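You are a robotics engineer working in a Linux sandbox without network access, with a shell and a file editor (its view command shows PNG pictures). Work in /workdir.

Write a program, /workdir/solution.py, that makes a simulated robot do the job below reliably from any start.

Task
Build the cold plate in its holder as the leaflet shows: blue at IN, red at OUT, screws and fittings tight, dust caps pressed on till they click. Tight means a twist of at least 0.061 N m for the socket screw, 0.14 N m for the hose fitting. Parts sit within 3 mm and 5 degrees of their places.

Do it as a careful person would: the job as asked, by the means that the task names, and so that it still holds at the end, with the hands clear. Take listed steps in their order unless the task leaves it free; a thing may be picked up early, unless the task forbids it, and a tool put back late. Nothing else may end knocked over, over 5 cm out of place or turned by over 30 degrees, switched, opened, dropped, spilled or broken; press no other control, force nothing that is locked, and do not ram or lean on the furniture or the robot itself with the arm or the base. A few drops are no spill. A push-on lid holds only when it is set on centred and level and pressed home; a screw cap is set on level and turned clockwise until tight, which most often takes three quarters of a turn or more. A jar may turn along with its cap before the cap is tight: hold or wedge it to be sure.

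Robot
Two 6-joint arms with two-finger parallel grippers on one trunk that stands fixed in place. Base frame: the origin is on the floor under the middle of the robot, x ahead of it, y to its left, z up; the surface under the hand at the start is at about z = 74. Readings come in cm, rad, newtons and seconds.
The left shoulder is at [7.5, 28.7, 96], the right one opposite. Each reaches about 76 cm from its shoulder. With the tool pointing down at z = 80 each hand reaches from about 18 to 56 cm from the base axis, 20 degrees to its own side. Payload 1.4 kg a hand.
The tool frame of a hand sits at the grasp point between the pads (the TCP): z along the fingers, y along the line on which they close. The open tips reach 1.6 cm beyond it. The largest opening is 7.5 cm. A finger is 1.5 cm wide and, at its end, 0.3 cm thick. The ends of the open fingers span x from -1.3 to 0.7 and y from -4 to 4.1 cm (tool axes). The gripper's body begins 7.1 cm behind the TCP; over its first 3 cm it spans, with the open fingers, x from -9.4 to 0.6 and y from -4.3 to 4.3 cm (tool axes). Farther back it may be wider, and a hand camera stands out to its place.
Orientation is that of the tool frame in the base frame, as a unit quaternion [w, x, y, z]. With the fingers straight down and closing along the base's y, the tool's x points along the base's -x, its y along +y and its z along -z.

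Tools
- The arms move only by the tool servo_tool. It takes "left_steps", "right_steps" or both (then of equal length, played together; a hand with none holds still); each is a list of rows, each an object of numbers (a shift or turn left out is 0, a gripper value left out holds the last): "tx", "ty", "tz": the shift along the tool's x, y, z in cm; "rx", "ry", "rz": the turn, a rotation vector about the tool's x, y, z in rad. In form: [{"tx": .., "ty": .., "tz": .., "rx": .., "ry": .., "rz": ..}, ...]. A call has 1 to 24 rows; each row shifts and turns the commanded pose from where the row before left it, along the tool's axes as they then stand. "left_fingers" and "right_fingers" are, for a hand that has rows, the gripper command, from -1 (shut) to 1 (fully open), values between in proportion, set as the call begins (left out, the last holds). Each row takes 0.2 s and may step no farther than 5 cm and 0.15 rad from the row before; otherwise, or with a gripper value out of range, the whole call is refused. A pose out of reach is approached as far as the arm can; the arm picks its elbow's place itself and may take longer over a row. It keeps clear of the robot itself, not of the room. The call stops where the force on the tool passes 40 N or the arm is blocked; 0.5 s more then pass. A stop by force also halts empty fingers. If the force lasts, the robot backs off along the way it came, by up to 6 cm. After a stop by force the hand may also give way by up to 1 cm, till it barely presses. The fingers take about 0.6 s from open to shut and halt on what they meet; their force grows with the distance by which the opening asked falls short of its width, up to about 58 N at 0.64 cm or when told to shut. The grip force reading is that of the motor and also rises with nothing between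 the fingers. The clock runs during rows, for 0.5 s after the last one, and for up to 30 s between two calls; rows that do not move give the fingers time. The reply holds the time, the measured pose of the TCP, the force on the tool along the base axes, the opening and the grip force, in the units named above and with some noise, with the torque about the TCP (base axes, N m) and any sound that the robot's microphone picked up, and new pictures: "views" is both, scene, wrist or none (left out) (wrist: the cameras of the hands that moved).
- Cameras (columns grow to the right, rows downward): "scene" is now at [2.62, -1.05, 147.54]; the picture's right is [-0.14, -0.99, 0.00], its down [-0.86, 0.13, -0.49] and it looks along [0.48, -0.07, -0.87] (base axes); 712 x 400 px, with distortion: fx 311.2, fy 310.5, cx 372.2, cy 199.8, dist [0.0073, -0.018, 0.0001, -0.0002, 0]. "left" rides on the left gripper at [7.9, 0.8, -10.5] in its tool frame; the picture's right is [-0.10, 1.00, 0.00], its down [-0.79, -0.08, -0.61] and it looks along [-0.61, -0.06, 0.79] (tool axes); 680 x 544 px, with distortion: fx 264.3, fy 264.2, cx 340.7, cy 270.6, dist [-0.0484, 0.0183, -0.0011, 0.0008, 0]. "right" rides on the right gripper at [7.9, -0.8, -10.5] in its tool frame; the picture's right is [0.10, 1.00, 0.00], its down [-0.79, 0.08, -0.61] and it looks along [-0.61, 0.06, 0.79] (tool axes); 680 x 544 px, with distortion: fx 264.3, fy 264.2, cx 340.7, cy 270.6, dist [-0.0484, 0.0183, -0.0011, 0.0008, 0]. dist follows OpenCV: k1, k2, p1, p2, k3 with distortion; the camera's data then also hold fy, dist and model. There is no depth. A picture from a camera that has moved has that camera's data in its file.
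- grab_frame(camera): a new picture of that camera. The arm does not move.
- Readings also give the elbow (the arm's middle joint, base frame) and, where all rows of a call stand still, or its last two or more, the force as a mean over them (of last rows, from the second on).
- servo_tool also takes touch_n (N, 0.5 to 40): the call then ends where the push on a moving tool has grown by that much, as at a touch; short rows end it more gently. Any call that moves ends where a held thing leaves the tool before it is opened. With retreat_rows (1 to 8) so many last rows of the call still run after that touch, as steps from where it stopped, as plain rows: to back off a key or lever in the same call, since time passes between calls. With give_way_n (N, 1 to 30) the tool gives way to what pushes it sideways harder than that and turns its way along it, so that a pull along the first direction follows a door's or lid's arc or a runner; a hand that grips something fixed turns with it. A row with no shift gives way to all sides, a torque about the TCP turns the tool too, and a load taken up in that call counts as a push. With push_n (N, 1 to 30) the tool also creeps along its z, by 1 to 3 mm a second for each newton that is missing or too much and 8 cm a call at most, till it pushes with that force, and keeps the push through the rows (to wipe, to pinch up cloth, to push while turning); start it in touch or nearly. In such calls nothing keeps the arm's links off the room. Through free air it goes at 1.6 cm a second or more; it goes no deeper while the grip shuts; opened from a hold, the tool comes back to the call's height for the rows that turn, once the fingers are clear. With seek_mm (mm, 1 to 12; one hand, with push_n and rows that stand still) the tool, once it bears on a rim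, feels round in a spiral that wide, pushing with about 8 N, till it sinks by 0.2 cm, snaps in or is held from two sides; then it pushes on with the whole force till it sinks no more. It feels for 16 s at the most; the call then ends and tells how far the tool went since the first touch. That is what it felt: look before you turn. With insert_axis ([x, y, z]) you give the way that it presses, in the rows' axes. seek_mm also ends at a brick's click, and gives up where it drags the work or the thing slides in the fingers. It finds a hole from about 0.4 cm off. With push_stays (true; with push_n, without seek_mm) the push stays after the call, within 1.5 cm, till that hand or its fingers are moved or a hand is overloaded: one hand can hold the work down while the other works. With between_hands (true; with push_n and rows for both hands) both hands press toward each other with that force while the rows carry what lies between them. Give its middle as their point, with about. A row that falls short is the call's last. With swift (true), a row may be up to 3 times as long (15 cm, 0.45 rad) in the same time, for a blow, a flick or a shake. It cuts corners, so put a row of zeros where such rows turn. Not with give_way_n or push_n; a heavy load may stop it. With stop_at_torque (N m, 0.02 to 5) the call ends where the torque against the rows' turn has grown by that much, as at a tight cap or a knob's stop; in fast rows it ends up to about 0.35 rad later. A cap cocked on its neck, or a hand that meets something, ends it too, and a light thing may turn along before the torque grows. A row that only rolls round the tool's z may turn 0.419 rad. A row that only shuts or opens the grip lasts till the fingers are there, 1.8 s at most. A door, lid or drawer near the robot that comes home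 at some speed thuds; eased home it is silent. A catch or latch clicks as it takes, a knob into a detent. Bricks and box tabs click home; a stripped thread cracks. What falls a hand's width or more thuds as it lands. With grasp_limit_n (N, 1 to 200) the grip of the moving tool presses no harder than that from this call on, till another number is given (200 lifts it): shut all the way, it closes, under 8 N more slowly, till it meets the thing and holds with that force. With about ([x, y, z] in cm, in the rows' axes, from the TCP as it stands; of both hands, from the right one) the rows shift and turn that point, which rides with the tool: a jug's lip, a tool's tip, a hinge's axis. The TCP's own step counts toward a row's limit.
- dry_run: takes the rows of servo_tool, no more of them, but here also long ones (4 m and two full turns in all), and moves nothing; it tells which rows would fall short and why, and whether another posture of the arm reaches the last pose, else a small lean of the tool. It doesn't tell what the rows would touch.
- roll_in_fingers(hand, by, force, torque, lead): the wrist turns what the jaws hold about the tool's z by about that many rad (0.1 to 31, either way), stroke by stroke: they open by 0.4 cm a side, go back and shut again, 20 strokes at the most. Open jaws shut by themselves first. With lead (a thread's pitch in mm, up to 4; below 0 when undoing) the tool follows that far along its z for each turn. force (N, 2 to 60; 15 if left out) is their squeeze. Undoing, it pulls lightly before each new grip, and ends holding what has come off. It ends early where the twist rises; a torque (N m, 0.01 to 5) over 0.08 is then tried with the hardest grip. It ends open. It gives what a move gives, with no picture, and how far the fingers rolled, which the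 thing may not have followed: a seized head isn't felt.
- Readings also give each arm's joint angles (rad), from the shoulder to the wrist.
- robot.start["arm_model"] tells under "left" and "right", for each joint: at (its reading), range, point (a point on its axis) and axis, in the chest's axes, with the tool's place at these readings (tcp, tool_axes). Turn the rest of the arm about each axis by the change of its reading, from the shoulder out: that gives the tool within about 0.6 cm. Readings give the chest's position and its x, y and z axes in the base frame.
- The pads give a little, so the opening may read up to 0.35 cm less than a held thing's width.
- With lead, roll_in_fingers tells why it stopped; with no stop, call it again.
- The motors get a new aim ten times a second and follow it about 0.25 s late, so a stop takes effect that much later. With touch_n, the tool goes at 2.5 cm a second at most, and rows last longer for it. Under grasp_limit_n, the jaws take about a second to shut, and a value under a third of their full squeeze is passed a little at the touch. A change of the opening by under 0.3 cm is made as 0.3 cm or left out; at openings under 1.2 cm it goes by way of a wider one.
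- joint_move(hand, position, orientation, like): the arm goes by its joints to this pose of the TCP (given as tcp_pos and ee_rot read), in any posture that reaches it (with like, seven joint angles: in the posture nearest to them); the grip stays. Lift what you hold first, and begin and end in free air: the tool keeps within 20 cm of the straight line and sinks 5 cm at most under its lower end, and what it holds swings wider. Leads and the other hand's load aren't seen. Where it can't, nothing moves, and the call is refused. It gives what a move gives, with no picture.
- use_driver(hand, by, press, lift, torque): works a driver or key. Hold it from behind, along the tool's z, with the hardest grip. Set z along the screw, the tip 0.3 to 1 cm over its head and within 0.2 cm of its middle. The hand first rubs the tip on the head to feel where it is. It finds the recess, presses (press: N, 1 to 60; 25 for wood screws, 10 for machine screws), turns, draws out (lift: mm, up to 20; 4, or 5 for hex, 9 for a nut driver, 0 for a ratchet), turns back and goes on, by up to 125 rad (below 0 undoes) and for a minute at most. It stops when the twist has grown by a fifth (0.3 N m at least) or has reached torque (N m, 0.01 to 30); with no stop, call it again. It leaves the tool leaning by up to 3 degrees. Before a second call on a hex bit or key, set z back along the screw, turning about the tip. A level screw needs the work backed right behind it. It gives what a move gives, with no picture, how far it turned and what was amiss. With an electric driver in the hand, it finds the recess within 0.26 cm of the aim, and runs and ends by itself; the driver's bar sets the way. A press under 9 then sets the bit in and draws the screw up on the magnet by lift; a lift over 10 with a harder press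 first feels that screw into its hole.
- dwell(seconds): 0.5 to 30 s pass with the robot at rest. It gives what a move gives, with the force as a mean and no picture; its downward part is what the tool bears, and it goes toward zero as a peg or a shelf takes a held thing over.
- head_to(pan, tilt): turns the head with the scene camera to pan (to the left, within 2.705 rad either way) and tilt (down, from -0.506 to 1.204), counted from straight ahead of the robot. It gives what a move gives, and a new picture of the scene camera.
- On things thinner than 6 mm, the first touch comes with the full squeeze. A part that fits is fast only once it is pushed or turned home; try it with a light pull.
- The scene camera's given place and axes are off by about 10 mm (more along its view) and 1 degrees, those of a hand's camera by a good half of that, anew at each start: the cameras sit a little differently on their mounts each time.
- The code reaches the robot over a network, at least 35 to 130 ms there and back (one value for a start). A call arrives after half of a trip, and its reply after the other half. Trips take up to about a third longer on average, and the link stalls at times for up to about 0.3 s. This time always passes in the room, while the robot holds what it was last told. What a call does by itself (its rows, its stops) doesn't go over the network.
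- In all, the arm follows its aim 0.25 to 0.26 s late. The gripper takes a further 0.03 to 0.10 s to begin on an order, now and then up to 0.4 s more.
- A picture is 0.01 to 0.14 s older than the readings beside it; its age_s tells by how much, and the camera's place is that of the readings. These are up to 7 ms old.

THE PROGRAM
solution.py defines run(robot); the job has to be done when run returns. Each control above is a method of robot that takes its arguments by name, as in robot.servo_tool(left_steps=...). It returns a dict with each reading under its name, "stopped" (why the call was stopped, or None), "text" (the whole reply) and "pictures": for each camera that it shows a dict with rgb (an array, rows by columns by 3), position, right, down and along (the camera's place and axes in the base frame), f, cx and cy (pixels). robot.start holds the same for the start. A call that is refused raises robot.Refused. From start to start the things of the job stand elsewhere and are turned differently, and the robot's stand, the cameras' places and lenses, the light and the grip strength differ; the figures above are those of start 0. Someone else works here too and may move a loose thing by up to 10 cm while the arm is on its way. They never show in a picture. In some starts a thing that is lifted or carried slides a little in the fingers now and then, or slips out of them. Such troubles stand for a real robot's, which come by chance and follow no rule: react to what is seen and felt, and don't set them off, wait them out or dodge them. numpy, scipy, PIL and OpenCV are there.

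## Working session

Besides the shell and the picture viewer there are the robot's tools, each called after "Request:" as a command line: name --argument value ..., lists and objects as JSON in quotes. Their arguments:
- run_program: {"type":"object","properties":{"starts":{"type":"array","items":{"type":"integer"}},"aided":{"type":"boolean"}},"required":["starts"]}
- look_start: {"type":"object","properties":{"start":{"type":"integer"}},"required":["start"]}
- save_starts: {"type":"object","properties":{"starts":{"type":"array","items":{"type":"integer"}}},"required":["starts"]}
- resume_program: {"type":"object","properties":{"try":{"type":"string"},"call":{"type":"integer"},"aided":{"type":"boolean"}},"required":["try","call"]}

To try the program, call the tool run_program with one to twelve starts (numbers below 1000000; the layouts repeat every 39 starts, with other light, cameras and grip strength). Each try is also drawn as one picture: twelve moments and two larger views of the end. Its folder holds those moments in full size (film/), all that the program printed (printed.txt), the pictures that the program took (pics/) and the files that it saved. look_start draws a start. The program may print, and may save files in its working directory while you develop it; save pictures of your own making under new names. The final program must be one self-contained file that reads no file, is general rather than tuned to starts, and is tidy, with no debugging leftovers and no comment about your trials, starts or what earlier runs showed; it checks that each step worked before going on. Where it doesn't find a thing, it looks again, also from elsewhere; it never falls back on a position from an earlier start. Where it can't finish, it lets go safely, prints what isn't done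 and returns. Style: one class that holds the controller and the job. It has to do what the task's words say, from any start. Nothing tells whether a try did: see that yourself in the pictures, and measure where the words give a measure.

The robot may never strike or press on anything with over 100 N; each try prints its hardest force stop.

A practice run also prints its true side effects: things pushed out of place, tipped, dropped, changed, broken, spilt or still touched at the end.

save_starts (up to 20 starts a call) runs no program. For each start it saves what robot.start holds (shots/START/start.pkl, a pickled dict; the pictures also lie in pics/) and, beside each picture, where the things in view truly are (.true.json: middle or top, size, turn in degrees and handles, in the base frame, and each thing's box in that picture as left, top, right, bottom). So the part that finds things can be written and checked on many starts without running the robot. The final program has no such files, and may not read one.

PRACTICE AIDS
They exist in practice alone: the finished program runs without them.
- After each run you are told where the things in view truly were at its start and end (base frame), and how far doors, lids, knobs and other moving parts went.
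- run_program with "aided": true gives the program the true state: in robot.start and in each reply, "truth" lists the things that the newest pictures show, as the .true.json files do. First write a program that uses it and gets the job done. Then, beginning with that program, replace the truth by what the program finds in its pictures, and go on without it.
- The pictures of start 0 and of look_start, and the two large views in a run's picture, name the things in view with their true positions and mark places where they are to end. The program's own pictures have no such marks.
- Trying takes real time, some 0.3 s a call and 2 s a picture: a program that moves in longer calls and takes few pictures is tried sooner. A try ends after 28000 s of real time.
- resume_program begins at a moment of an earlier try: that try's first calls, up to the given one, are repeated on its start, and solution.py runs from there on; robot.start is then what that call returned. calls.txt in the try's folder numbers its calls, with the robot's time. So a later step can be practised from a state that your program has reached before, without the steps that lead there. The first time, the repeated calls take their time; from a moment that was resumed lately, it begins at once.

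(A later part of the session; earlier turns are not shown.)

```bash
cd /workdir && cat src/55_survey.py src/60_handling.py
```

```text
    # ---- finding things ----------------------------------------------------------------------

    def find_bench(self):
        """Finds the holder, and with it what is bolted round it, and the two leaflets, from the head's camera."""
        level = np.eye(6)[:, (0, 1, 5)]
        for pan, tilt in ((0.05, 0.95), (0.4, 0.8), (-0.4, 0.8)):
            views = [make_view(self.call("head_to", pan=pan, tilt=tilt)["pictures"]["scene"])]
            fits = [best_fit(views, [flat(x, y, TABLE, turn) for turn in (0, 0.05, -0.05)], SHAPES["bench"], 7, (2, 2, 0.1), level)
                    for x in (36, 47, 58) for y in (-18, -6, 6, 18)]
            fit = max(fits, key=lambda fit: fit.score - (fit.T[0, 3] > REACH))
            if fit.score > 0.5:
                break
        else:
            raise RuntimeError("the holder is not to be seen")
        self.holder = make_thing("holder", fit.T)
        self.holder.fitted = True
        self.things = [self.holder, make_thing("fixtures", fit.T, FIXTURES)]
        for y, facing in ((25, 0), (-23, math.pi)):
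            guesses = [fit.T @ flat(x, y, z, facing + turn) for x in (18, 27) for z in (-2.5, 0, 2.5)
                       for turn in np.arange(-0.3, 0.31, 0.03)]
            T = best_fit(views, guesses, SHAPES["leaflet"], 10, (2, 2, 2, 0.02, 0.02, 0.1)).T
            self.things.append(make_thing("leaflet", flat(*on_level(views[0].T[:3, 3], T[:3, 3], TABLE), yaw_of(T[:3, 0]))))

    def traces(self, kind, view, points):
        """For each point: how much the view shows the colour of such a part there, and if no known thing would explain it."""
        hues, (bare, plain) = SHAPES[kind].hues, (SimpleNamespace(**{**vars(view), "hidden": view.hidden.copy()}) for _ in range(2))
        for thing in self.things:
            self.mask(bare, thing.T, box_hulls(thing.boxes, 1.2 if thing.kind == "leaflet" else 0.2))
            self.mask(plain, thing.T, box_hulls(COLOURED.get(thing.kind, thing.boxes), 0.4))
        pixels = project(view, apply(self.holder.T, BENCH[::4, ::4]))
        table = sample(view.image, pixels)[sample(bare.hidden, pixels, 255) == 0]
        cue = colour_cue(view.image / (np.median(table, 0) + 0.01 if len(table) > 12 else 1), hues)
        pixels = project(view, points)
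        return sample(cue, pixels), sample((plain if hues else bare).hidden, pixels, 255) == 0

    def spots(self, kind, views):
        """How strongly, and where, the views show traces of such a part."""
        shape, total, weight = SHAPES[kind], 0 * BENCH[..., 0], 3e-4
        grid = apply(self.holder.T, BENCH + (1.0 if shape.hues else 0.3) * EZ)
        for view in views:
            cue, unexplained = self.traces(kind, view, grid)
            trust = unexplained / norm(grid - view.T[:3, 3]) ** 2
            total, weight = total + trust * cue, weight + trust
        evidence, found = cv2.GaussianBlur(total / weight, (0, 0), max(0.5 * shape.half[0], 0.6) / BENCH_STEP), []
        while evidence.max() > 0.06 and len(found) < PARTS[kind] + 2:
            found.append((evidence.max(), grid[np.unravel_index(evidence.argmax(), evidence.shape)]))
            evidence[norm(grid - found[-1][1]) < shape.half[0] + 1.7] = 0
        return found

    def identify(self, kind, guesses, views):
        """Fits a part near the guesses to the two views that show that place best."""
        thing = make_thing(kind, guesses[0])
        points = ring_edge(middle(thing), thing.shape.half[0] + 1, ANY)[:, :3]
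        boxes = [(t.T @ frame, half) for t in self.things for frame, half in t.boxes]

        def merit(view):
            shown = (sample(view.hidden, project(view, points), 255) == 0) & ~obstructed(view.T[:3, 3], points, boxes)
            sight = view.T[:3, 3] - middle(thing)
            return shown.mean() ** 2 * sight[2] / norm(sight) ** 2
        best = [view for view in sorted(views, key=merit)[-2:] if merit(view) >= 0.4 * max(map(merit, views))]
        return self.match(thing, best, guesses, 0.7 + 0.5 * thing.shape.half[0], RESTING)

    def survey(self, views, nooks=()):
        """Looks in the views for every part that is not accounted for, and makes sure of each from near.

        Nooks are spots at which a part may lie though its colour does not give it away.
        """
        for kind, count in PARTS.items():
            if len(self.known(kind)) >= count:
                continue
            spots = self.spots(kind, views) + [(0.1, spot) for spot in nooks]
            places = [(evidence, likely_poses(kind, spot, self.floor(spot))) for evidence, spot in spots]
            if kind == "screw":
                places += [(0.25, [self.holder.T @ pose((x, y, 0.35))]) for x, y in RACK_HOLES]
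            fits = [self.identify(kind, guesses, views) for _, guesses in places]
            for fit, (evidence, _) in zip(fits, places):
                fit.score += 1.5 * min(evidence - 0.3, 0) * (kind != "manifold") + 0.1 * fit.sign
            for fit in sorted(fits, key=lambda fit: -fit.score)[:2 * count + 2]:
                if fit.score > 0.2 and len(self.known(kind)) < count:
                    self.things.append(make_thing(kind, fit.T))
                    self.inspect(self.things[-1])

    def comb(self):
        """Looks for parts that have fallen onto the holder or onto what stands in it."""
        T = self.holder.T
        views = self.overview(nearer_hand(T[:3, 3]), apply(T, [(-2, 5, 2), (-2, -5, 2)]), 8)
        self.survey(views, apply(T, list(itertools.product(np.arange(-5, 6, 2), np.arange(-8, 9, 2), [0]))) if views else ())

    def overview(self, hand, points, distance=15):
        """Views from high over the points."""
        self.park(OTHER[hand])
        views = []
        for point in points:
            outlooks = (self.outlook(hand, point, 0, -0.2, distance + more) for more in (0, -3, 3, 6))
            T = next((T for T in outlooks if T is not None), None)
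            if T is not None:
                self.travel(hand, T, 7.5)
                views.append(self.look(hand))
        return views

    def beat(self, hand):
        """The points over which a hand's camera takes in its half of the bench."""
        return apply(self.holder.T, [(x, y * SIDE[hand] + 3, 0) for x, y in ((4, 10), (-12, 10), (-12, 32), (4, 32))])

    def close_views(self, thing, guesses=None, slope=1.0):
        """Two views of a thing from the nearer hand, looking down by that sine; the second from aside, toward one of its ends."""
        centre, reach = middle(thing), thing.shape.half[0]
        hand, centre[2] = nearer_hand(centre), max(centre[2], self.floor(centre))
        self.park(OTHER[hand])
        if not self.vantage(hand, centre, lambda rays: -2 * np.abs(rays[:, 2] + slope) / slope ** 2, 15.5 + 0.7 * reach, thing):
            return []
        views = [self.anchor(hand, self.look(hand), centre)]
        first = unit(centre - views[0].T[:3, 3])
        axis = (self.match(thing, views, guesses, 1.5, RESTING) if guesses else thing).T[:3, 2]
        if self.vantage(hand, centre, lambda rays: (4 * np.minimum(norm(rays - first), 0.6 / slope) - np.abs(rays[:, 2] + slope)
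                                                    + 2 * np.minimum(np.abs(rays @ axis), 0.55)), 16 + reach, thing):
            views.append(self.anchor(hand, self.look(hand), centre))
        return views

    def examine(self, thing, views, guesses):
        """The best fit of a loose thing to close views; an awkward pose has to fit clearly better than the guesses."""
        spread = (0.5, 0.5, 0.3, 0.06, 0.06, 0.2)
        fit = self.match(thing, views, guesses, 1.5, spread)
        if credit(fit) < 0.68:
            centre = middle(make_thing(thing.kind, fit.T))
            odd = self.match(thing, views, awkward_poses(thing.kind, centre, self.floor(centre)), 1.5, spread)
            fit = odd if odd.score > 0.55 and credit(odd) > credit(fit) + 0.1 else fit
        seen = make_thing(thing.kind, fit.T)
        if views and thing.kind == "screw" and not standing(seen) and self.floor(middle(seen)) == TABLE:
            fit.score *= min(5 * max(np.mean(np.multiply(*self.traces("screw", view, body(seen)))) for view in views), 1.4)
        return fit

    def inspect(self, thing):
        """Measures how a loose thing lies, and forgets it if it is not there. What has not given way to a nudge is doubted."""
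        guesses = [thing.T] + likely_poses(thing.kind, middle(thing), self.floor(middle(thing)))
        views = self.close_views(thing, guesses if thing.shape.profile else None)
        self.things.remove(thing)
        fit = self.examine(thing, views, guesses)
        centre = middle(make_thing(thing.kind, fit.T))
        enough = 0.68 if any(norm(centre - spot) < 0.4 for spot in self.nudged) else 0.45
        if fit.score > enough and all(norm(centre - middle(t)) > 0.7 for t in self.things
                                      if t.shape and (t.kind == thing.kind or not t.fitted)):
            thing.T, thing.sure = fit.T, True
            self.things.append(thing)

    def locate(self, kind):
        """The loose parts of a kind, each measured where it lies now. One that has gone is sought nearby, then all over."""
        for thing in self.known(kind):
            if not thing.fitted and not thing.sure:
                count, spot = len(self.known(kind)), middle(thing) * (1, 1, 0) + TABLE * EZ
                self.inspect(thing)
                if len(self.known(kind)) < count:
                    self.survey(self.overview(nearer_hand(spot), [spot + 4 * EX, spot - 7 * EX]))
                if len(self.known(kind)) < count and norm(spot - middle(self.holder)) < 16:
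                    self.comb()
        for distance, shift in ((15, 0), (11, 3), (11, -3)):
            if all(thing.fitted for thing in self.known(kind)):
                self.survey([view for hand in HANDS for view in self.overview(hand, self.beat(hand) + shift * EX, distance)])
        if all(thing.fitted for thing in self.known(kind)):
            self.comb()
        return [thing for thing in self.known(kind) if not thing.fitted]

    def known(self, kind):
        return [thing for thing in self.things if thing.kind == kind]

    def assembly(self):
        return [thing for thing in self.things if thing.fitted]

    def floor(self, spot):
        """The height of what a loose part rests on at that spot."""
        return max([TABLE] + [t.T[2, 3] + t.shape.height for t in self.things
                              if t.fitted and np.all(np.abs(apply(inverse(t.T), spot)[:2]) < t.shape.half)])

    # ---- taking and setting down -------------------------------------------------------------

    def comfort(self, hand, T):
        """How well the arm stands with the tool at each pose; minus infinity where it cannot."""
        errors = self.arms[hand].errors
        q = joints_for(hand, pose(-errors[6:9]) @ T) - errors[:6]
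        room = joint_room(q)
        return np.where(room > 0.04, 4 * np.minimum(room, 0.3) + 1.5 * np.minimum(q[..., 2], 1.2), -np.inf)

    def ease(self, hand, T, opening, around):
        """How well the hand can work at T and leave it upward; minus infinity where it cannot. Only round a plate may the jaws slope."""
        if self.comfort(hand, T) < 0 or abs(T[2, 1]) > (0.5 if opening > 2 * PLATE[1] + 0.3 else 0.2):
            return -np.inf
        errors = self.arms[hand].errors
        gap = min(self.clearance(hand, S, opening, around, joints_for(hand, shifted(S, -errors[6:9])) - errors[:6])
                  for S in (T, shifted(T, 3.5 * EZ)))
        return self.comfort(hand, T) + 2.5 * math.sqrt(min(gap, 1.2)) - min(10 * abs(T[2, 1]), 2) if gap > 0.1 else -np.inf

    def handiness(self, grip, T, around):
        """The ease of mounting a part at T with that grip; the wrist should leave room for the other hand's camera."""
        tool = T @ grip.hold
        return self.ease(grip.hand, tool, grip.width + 0.6, around) - 2 * max(SIDE[grip.hand] * tool[1, 2] + 0.1, 0)

    def staleness(self, hand, T):
        """How much speaks against gripping at T because the hand has gripped much like that before."""
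        near = [S for S in self.arms[hand].tried if norm(S[:3, 3] - T[:3, 3]) < 2]
        return sum(2 * math.exp(-norm(offset(S, T)[3:]) / 0.5) for S in near)

    def grips(self, thing, around, goals=None, worst=2.0):
        """The grips that a hand can have on a thing where it lies, or else that serve to set it at one of the goals."""
        found, ways, round_ = [], grip_ways(thing), thing.shape.profile and standing(thing)
        for hand, lean in itertools.product(HANDS, np.arange(-0.72, 0.95, 0.05)):
            options = []
            for number, way in enumerate(ways[:1] if goals and round_ else ways):
                drawback = way.flaw + 5 * way.skew
                if drawback > (0 if goals else worst):
                    continue
                hold = way.hold(lean)
                if thing.shape.profile and fouls(thing.shape, hold, way.width):
                    continue
                poses = np.array(goals) @ hold if goals else way.pose(lean)[None]
                poses = poses[self.comfort(hand, poses) > 0]
                for play in (0.6,) if goals else (1.6, 0.7):
                    opening = min(way.width + play + min(way.width, 3) * way.skew, 7.5)
                    merit = max((self.ease(hand, T, opening, around[hand]) for T in poses), default=-np.inf)
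                    if merit > 0:
                        merit += play - drawback - 0.7 * abs(lean - 0.1) - self.staleness(hand, way.pose(lean))
                        options.append(SimpleNamespace(merit=merit, hand=hand, way=number, lean=lean, hold=hold, width=way.width,
                                                       opening=opening, flaw=way.flaw, skew=way.skew))
                        break
            found += sorted(options, key=lambda grip: -grip.merit)[:1 if round_ else None]
        return found

    def free_places(self, thing):
        """Poses on the table's free parts before and beside the holder, each in many directions, at the base frame's height."""
        (x, y), (length, width) = self.holder.T[:2, 3], thing.shape.half
        places = np.array([flat(x + a, y + b, 0, turn) for a in np.arange(-17, 9, 2.5) for b in np.arange(-36, 42, 2.5)
                           if a < 0 or abs(b) > 10 for turn in np.arange(0, 6.28, 0.262)])
        around = self.surroundings("left", without=thing)
        for end in (0, length - width, width - length):
            balls = np.c_[places[:, :3] @ (end, 0, TABLE + 1, 1), np.full(len(places), width + 2.5)]
            places = places[(box_gaps(balls, around.frames, around.halves).min(0) > 0) & (balls[:, 0] - width > x - 18.5)]
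        return places

    def best_grip(self, grips, T, comforts, around):
        """Of the grips that come easiest with the thing at T, the first that is clear there, with its merit."""
        merits = comforts + [grip.merit for grip in grips]
        for k in np.argsort(-merits)[:5]:
            merit = grips[k].merit + self.ease(grips[k].hand, T @ grips[k].hold, grips[k].width + 2.5, around[grips[k].hand])
            if merit > 0:
                return merit, grips[k]
        return -np.inf, None

    def detour(self, thing, starts, goals, around, at_goal):
        """A grip and a place on the table to put the thing: if there is one, a place from which it can reach a goal."""
        free = self.free_places(thing)
        for onward, rest in itertools.product((goals, None), resting_poses(thing)):
            legs = [sorted(starts, key=lambda grip: -grip.merit)[:60]] + ([self.grips(make_thing(thing.kind, rest), at_goal, goals)] if onward else [])
            if not all(legs) or not len(free):
                continue
            places, routes = free @ rest, []
            comforts = [np.array([self.comfort(grip.hand, places @ grip.hold) for grip in leg]) for leg in legs]
            hopes = sum((comfort.T + [grip.merit for grip in leg]).max(1) for comfort, leg in zip(comforts, legs))
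            central = 0 if onward else -0.2 * np.abs(places[:, 1, 3])
            for k in np.argsort(-hopes - central)[:np.isfinite(hopes).sum()]:
                picks = [self.best_grip(leg, places[k], comfort[:, k], around) for comfort, leg in zip(comforts, legs)]
                if all(grip for _, grip in picks):
                    routes.append((sum(merit for merit, _ in picks), picks[0][1], places[k]))
                if len(routes) == 25:
                    break
            if routes:
                return max(routes, key=lambda route: route[0])[1:]
        return None, None

    def plan(self, thing, goals):
        """The best grip on the thing and, unless that serves for a goal, the place to put it down on the way."""
        around = {hand: self.surroundings(hand, False, thing, True, sunk=0.1 if thing.shape.profile else 0.6) for hand in HANDS}
        at_goal = {hand: self.surroundings(hand, True, thing, True) for hand in HANDS}
        for worst in (2.0, np.inf):
            starts = self.grips(thing, around, worst=worst)
            routes = [(grip.merit + self.handiness(grip, goal, at_goal[grip.hand]), grip)
                      for grip in starts if grip.merit > 0 and not grip.flaw for goal in goals]
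            merit, grip = max(routes, key=lambda route: route[0], default=(-np.inf, None))
            grip, place = (grip, None) if merit > 0 else self.detour(thing, starts, goals, around, at_goal)
            if grip:
                break
        return grip, place

    @staticmethod
    def planned_grip(thing, grip):
        return grip_ways(thing)[grip.way].pose(grip.lean)

    def take(self, thing, grip):
        """Picks the thing up; tells if the hand holds it. Unseen past the fingers, it is first inspected once more."""
        hand, arm = grip.hand, self.arms[grip.hand]
        arm.tried.append(self.planned_grip(thing, grip))
        self.park(OTHER[hand])
        self.travel(hand, shifted(arm.tried[-1], 3.5 * EZ), max(grip.opening, 4))
        if not self.find(thing, self.look(hand)) and thing.tries % 2:
            return False
        self.set_fingers(hand, grip.opening)
        self.settle(hand, shifted(self.planned_grip(thing, grip), 1.2 * EZ), 0.25, PINCH, 0)
        self.find(thing, self.look(hand))
        T = self.planned_grip(thing, grip)
        if not self.settle(hand, shifted(T, 0.2 * EZ), 0.12, PINCH, 0):
            raise RuntimeError(f"the fingers do not get round the {thing.kind}")
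        self.lower(hand, T[2, 3], 0.4 + 2 * abs(T[2, 1]))
        width = self.set_fingers(hand, 0, thing.shape.squeeze)
        if max(grip.width - 0.45, 0.15) < width < grip.width + 0.25 + 3 * grip.skew:
            arm.held, arm.grip, arm.grasp, grip.origin = thing, grip, inverse(self.tool(hand)) @ thing.T, T @ inverse(grip.hold)
            if width < grip.width + 0.1:
                arm.grasp = squared_up(thing, arm.grasp)
        else:
            self.set_fingers(hand, grip.opening)
        self.slide(hand, shifted(T, 3.5 * EZ), 1.0)
        return arm.held is not None

    def nudge(self, thing):
        """Pushes a thing a little way toward more room, with the shut fingertips; tells if there was a way to."""
        centre, points, stroke, options = middle(thing), body(thing), 3.2 + 0.8 * thing.shape.half[0], []
        for hand in HANDS:
            around = self.surroundings(hand, without=thing, alone=True)
            for course, turn, lean in itertools.product(np.arange(0, 6.2, 0.52), (-1, -0.5, 0, 0.5, 1), (-0.3, 0, 0.3, 0.6)):
                way = rot(course * EZ)[:, 0]
                start = centre + (np.min((points - centre) @ way) - 1.2) * way
                T = grip_pose(start, points[:, 2].min() + 0.2, self.bearing(hand, centre) + turn, lean)
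                room = box_gaps(np.c_[centre + np.outer((1, 2, 3), way), np.zeros(3)], around.frames, around.halves).min(0)
                ease = min(self.ease(hand, shifted(T, gone * way), 0.4, around) for gone in np.linspace(0, stroke, 5))
                if room.min() > 0.2 and ease > 0:
                    options.append((ease + 2 * min(room[-1], 4) - self.staleness(hand, T), hand, T, way))
        if options:
            _, hand, T, way = max(options, key=lambda option: option[0])
            self.arms[hand].tried.append(T)
            self.park(OTHER[hand])
            self.travel(hand, shifted(T, 3.5 * EZ), 0.4)
            self.find(thing, self.look(hand))
            T = shifted(T, middle(thing) - centre)
            self.settle(hand, shifted(T, 0.3 * EZ), 0.25, PINCH, 0)
            self.lower(hand, T[2, 3] - 0.1, 0.4)
            self.slide(hand, shifted(self.tool(hand), stroke * way), 0.3)
            self.slide(hand, shifted(T, (stroke - 0.6) * way + 3.5 * EZ), 1.0)
            self.nudged.append(centre)
        return bool(options)

    def release(self, hand, gap=0.6):
        """Opens the fingers without a jerk and draws the hand up."""
        arm, T = self.arms[hand], self.tool(hand)
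        if arm.held:
            self.let_go(hand)
        self.drive(hand, [self.joints(hand) + arm.sag])
        self.set_fingers(hand, self.opening(hand) + gap)
        self.slide(hand, shifted(T, 3.5 * EZ), 1.0)

    def let_go(self, hand):
        """Notes that the held thing stays where it is now, and gives it."""
        arm, thing = self.arms[hand], self.arms[hand].held
        thing.T, arm.held = self.tool(hand) @ arm.grasp, None
        return thing

    def set_down(self, hand, place):
        """Lays the held thing on the table."""
        T = place @ self.arms[hand].grip.hold
        self.travel(hand, shifted(T, 2 * EZ))
        self.settle(hand, shifted(T, 0.4 * EZ), 0.4)
        if self.lower(hand, T[2, 3] - 0.1, 0.4) > T[2, 3] + 2:
            raise RuntimeError("the hand does not get down to the table")
        self.release(hand, 1.2)

    def line_up(self, hand, hover, eyes, within):
        """Brings the held part to the hover pose, as the cameras of these hands see it.

        A plate that has swung in the fingers is left so: it swings back as it is set down.
        """
        arm, shape = self.arms[hand], self.arms[hand].held.shape
        span, around = 0 if shape.profile else 0.8 * shape.half[0], self.surroundings(hand, close=True, alone=True)
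        for attempt in range(6):
            if self.check_grasp(hand, *(self.anchor(eye, self.look(eye)) for eye in eyes)) < 0.35:
                break
            swing = offset(inverse(arm.grip.hold), arm.grasp)[4]
            if shape.half == PLATE and abs(swing) > 0.1:
                arm.grasp = turned_about(arm.grasp, PINCH, -swing * EY)
            if attempt and norm(offset(self.tool(hand) @ arm.grasp, hover) * (1, 1, 0.2, 1, 1, span)) < within * (1.2 + 0.1 * attempt):
                return
            T = hover @ inverse(arm.grasp)
            if abs(swing) > 0.45 or self.clearance(hand, T, self.opening(hand), around) < 0:
                break
            if norm(offset(self.tool(hand), T)[3:]) > 0.1:
                self.slide(hand, shifted(T, 1.4 * EZ), 0.7)
            self.settle(hand, T, within, arm.grasp[:3, 3], span)
        raise RuntimeError(f"the {arm.held.kind} does not line up with its seat")

    def lower(self, hand, height, give=0.8):
        """Lets the tool down to that height, or until it trails its aim by so much; gives the height reached."""
        aimed = reached = self.tool(hand)[2, 3]
        while reached > height + 0.05 and aimed > reached - give:
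            step = np.clip(reached - height, 0.25, 0.5)
            self.sink(hand, step)
            aimed, reached = aimed - step, self.tool(hand)[2, 3]
        return reached

    def circle(self, hand, T, radius, push):
        """Goes once round the upright through T, at the height that the tool has, pressing down."""
        T = shifted(T, (self.tool(hand)[2, 3] - T[2, 3]) * EZ)
        steps = [radius * rot(EZ * angle)[:, 0] for angle in np.arange(0, 6.3, 0.52)] + [0]
        self.move(hand, [self.solve(hand, shifted(T, step)) for step in steps], push=push)

    def press(self, hand, force):
        """Presses straight down, ever harder up to that force unless something clicks or slides, and eases off."""
        start = self.tool(hand)
        for push in np.linspace(6, force, 5):
            gone = offset(start, self.tool(hand))
            if self.clicked or norm(gone[:2]) > 0.7:
                break
            if self.move(hand, [self.solve(hand, shifted(start, gone[2] * EZ))] * 2, 1.5, push=push)["stopped"]:
                break
        self.move(hand, [self.solve(hand, start)], 1.5, push=0)
```

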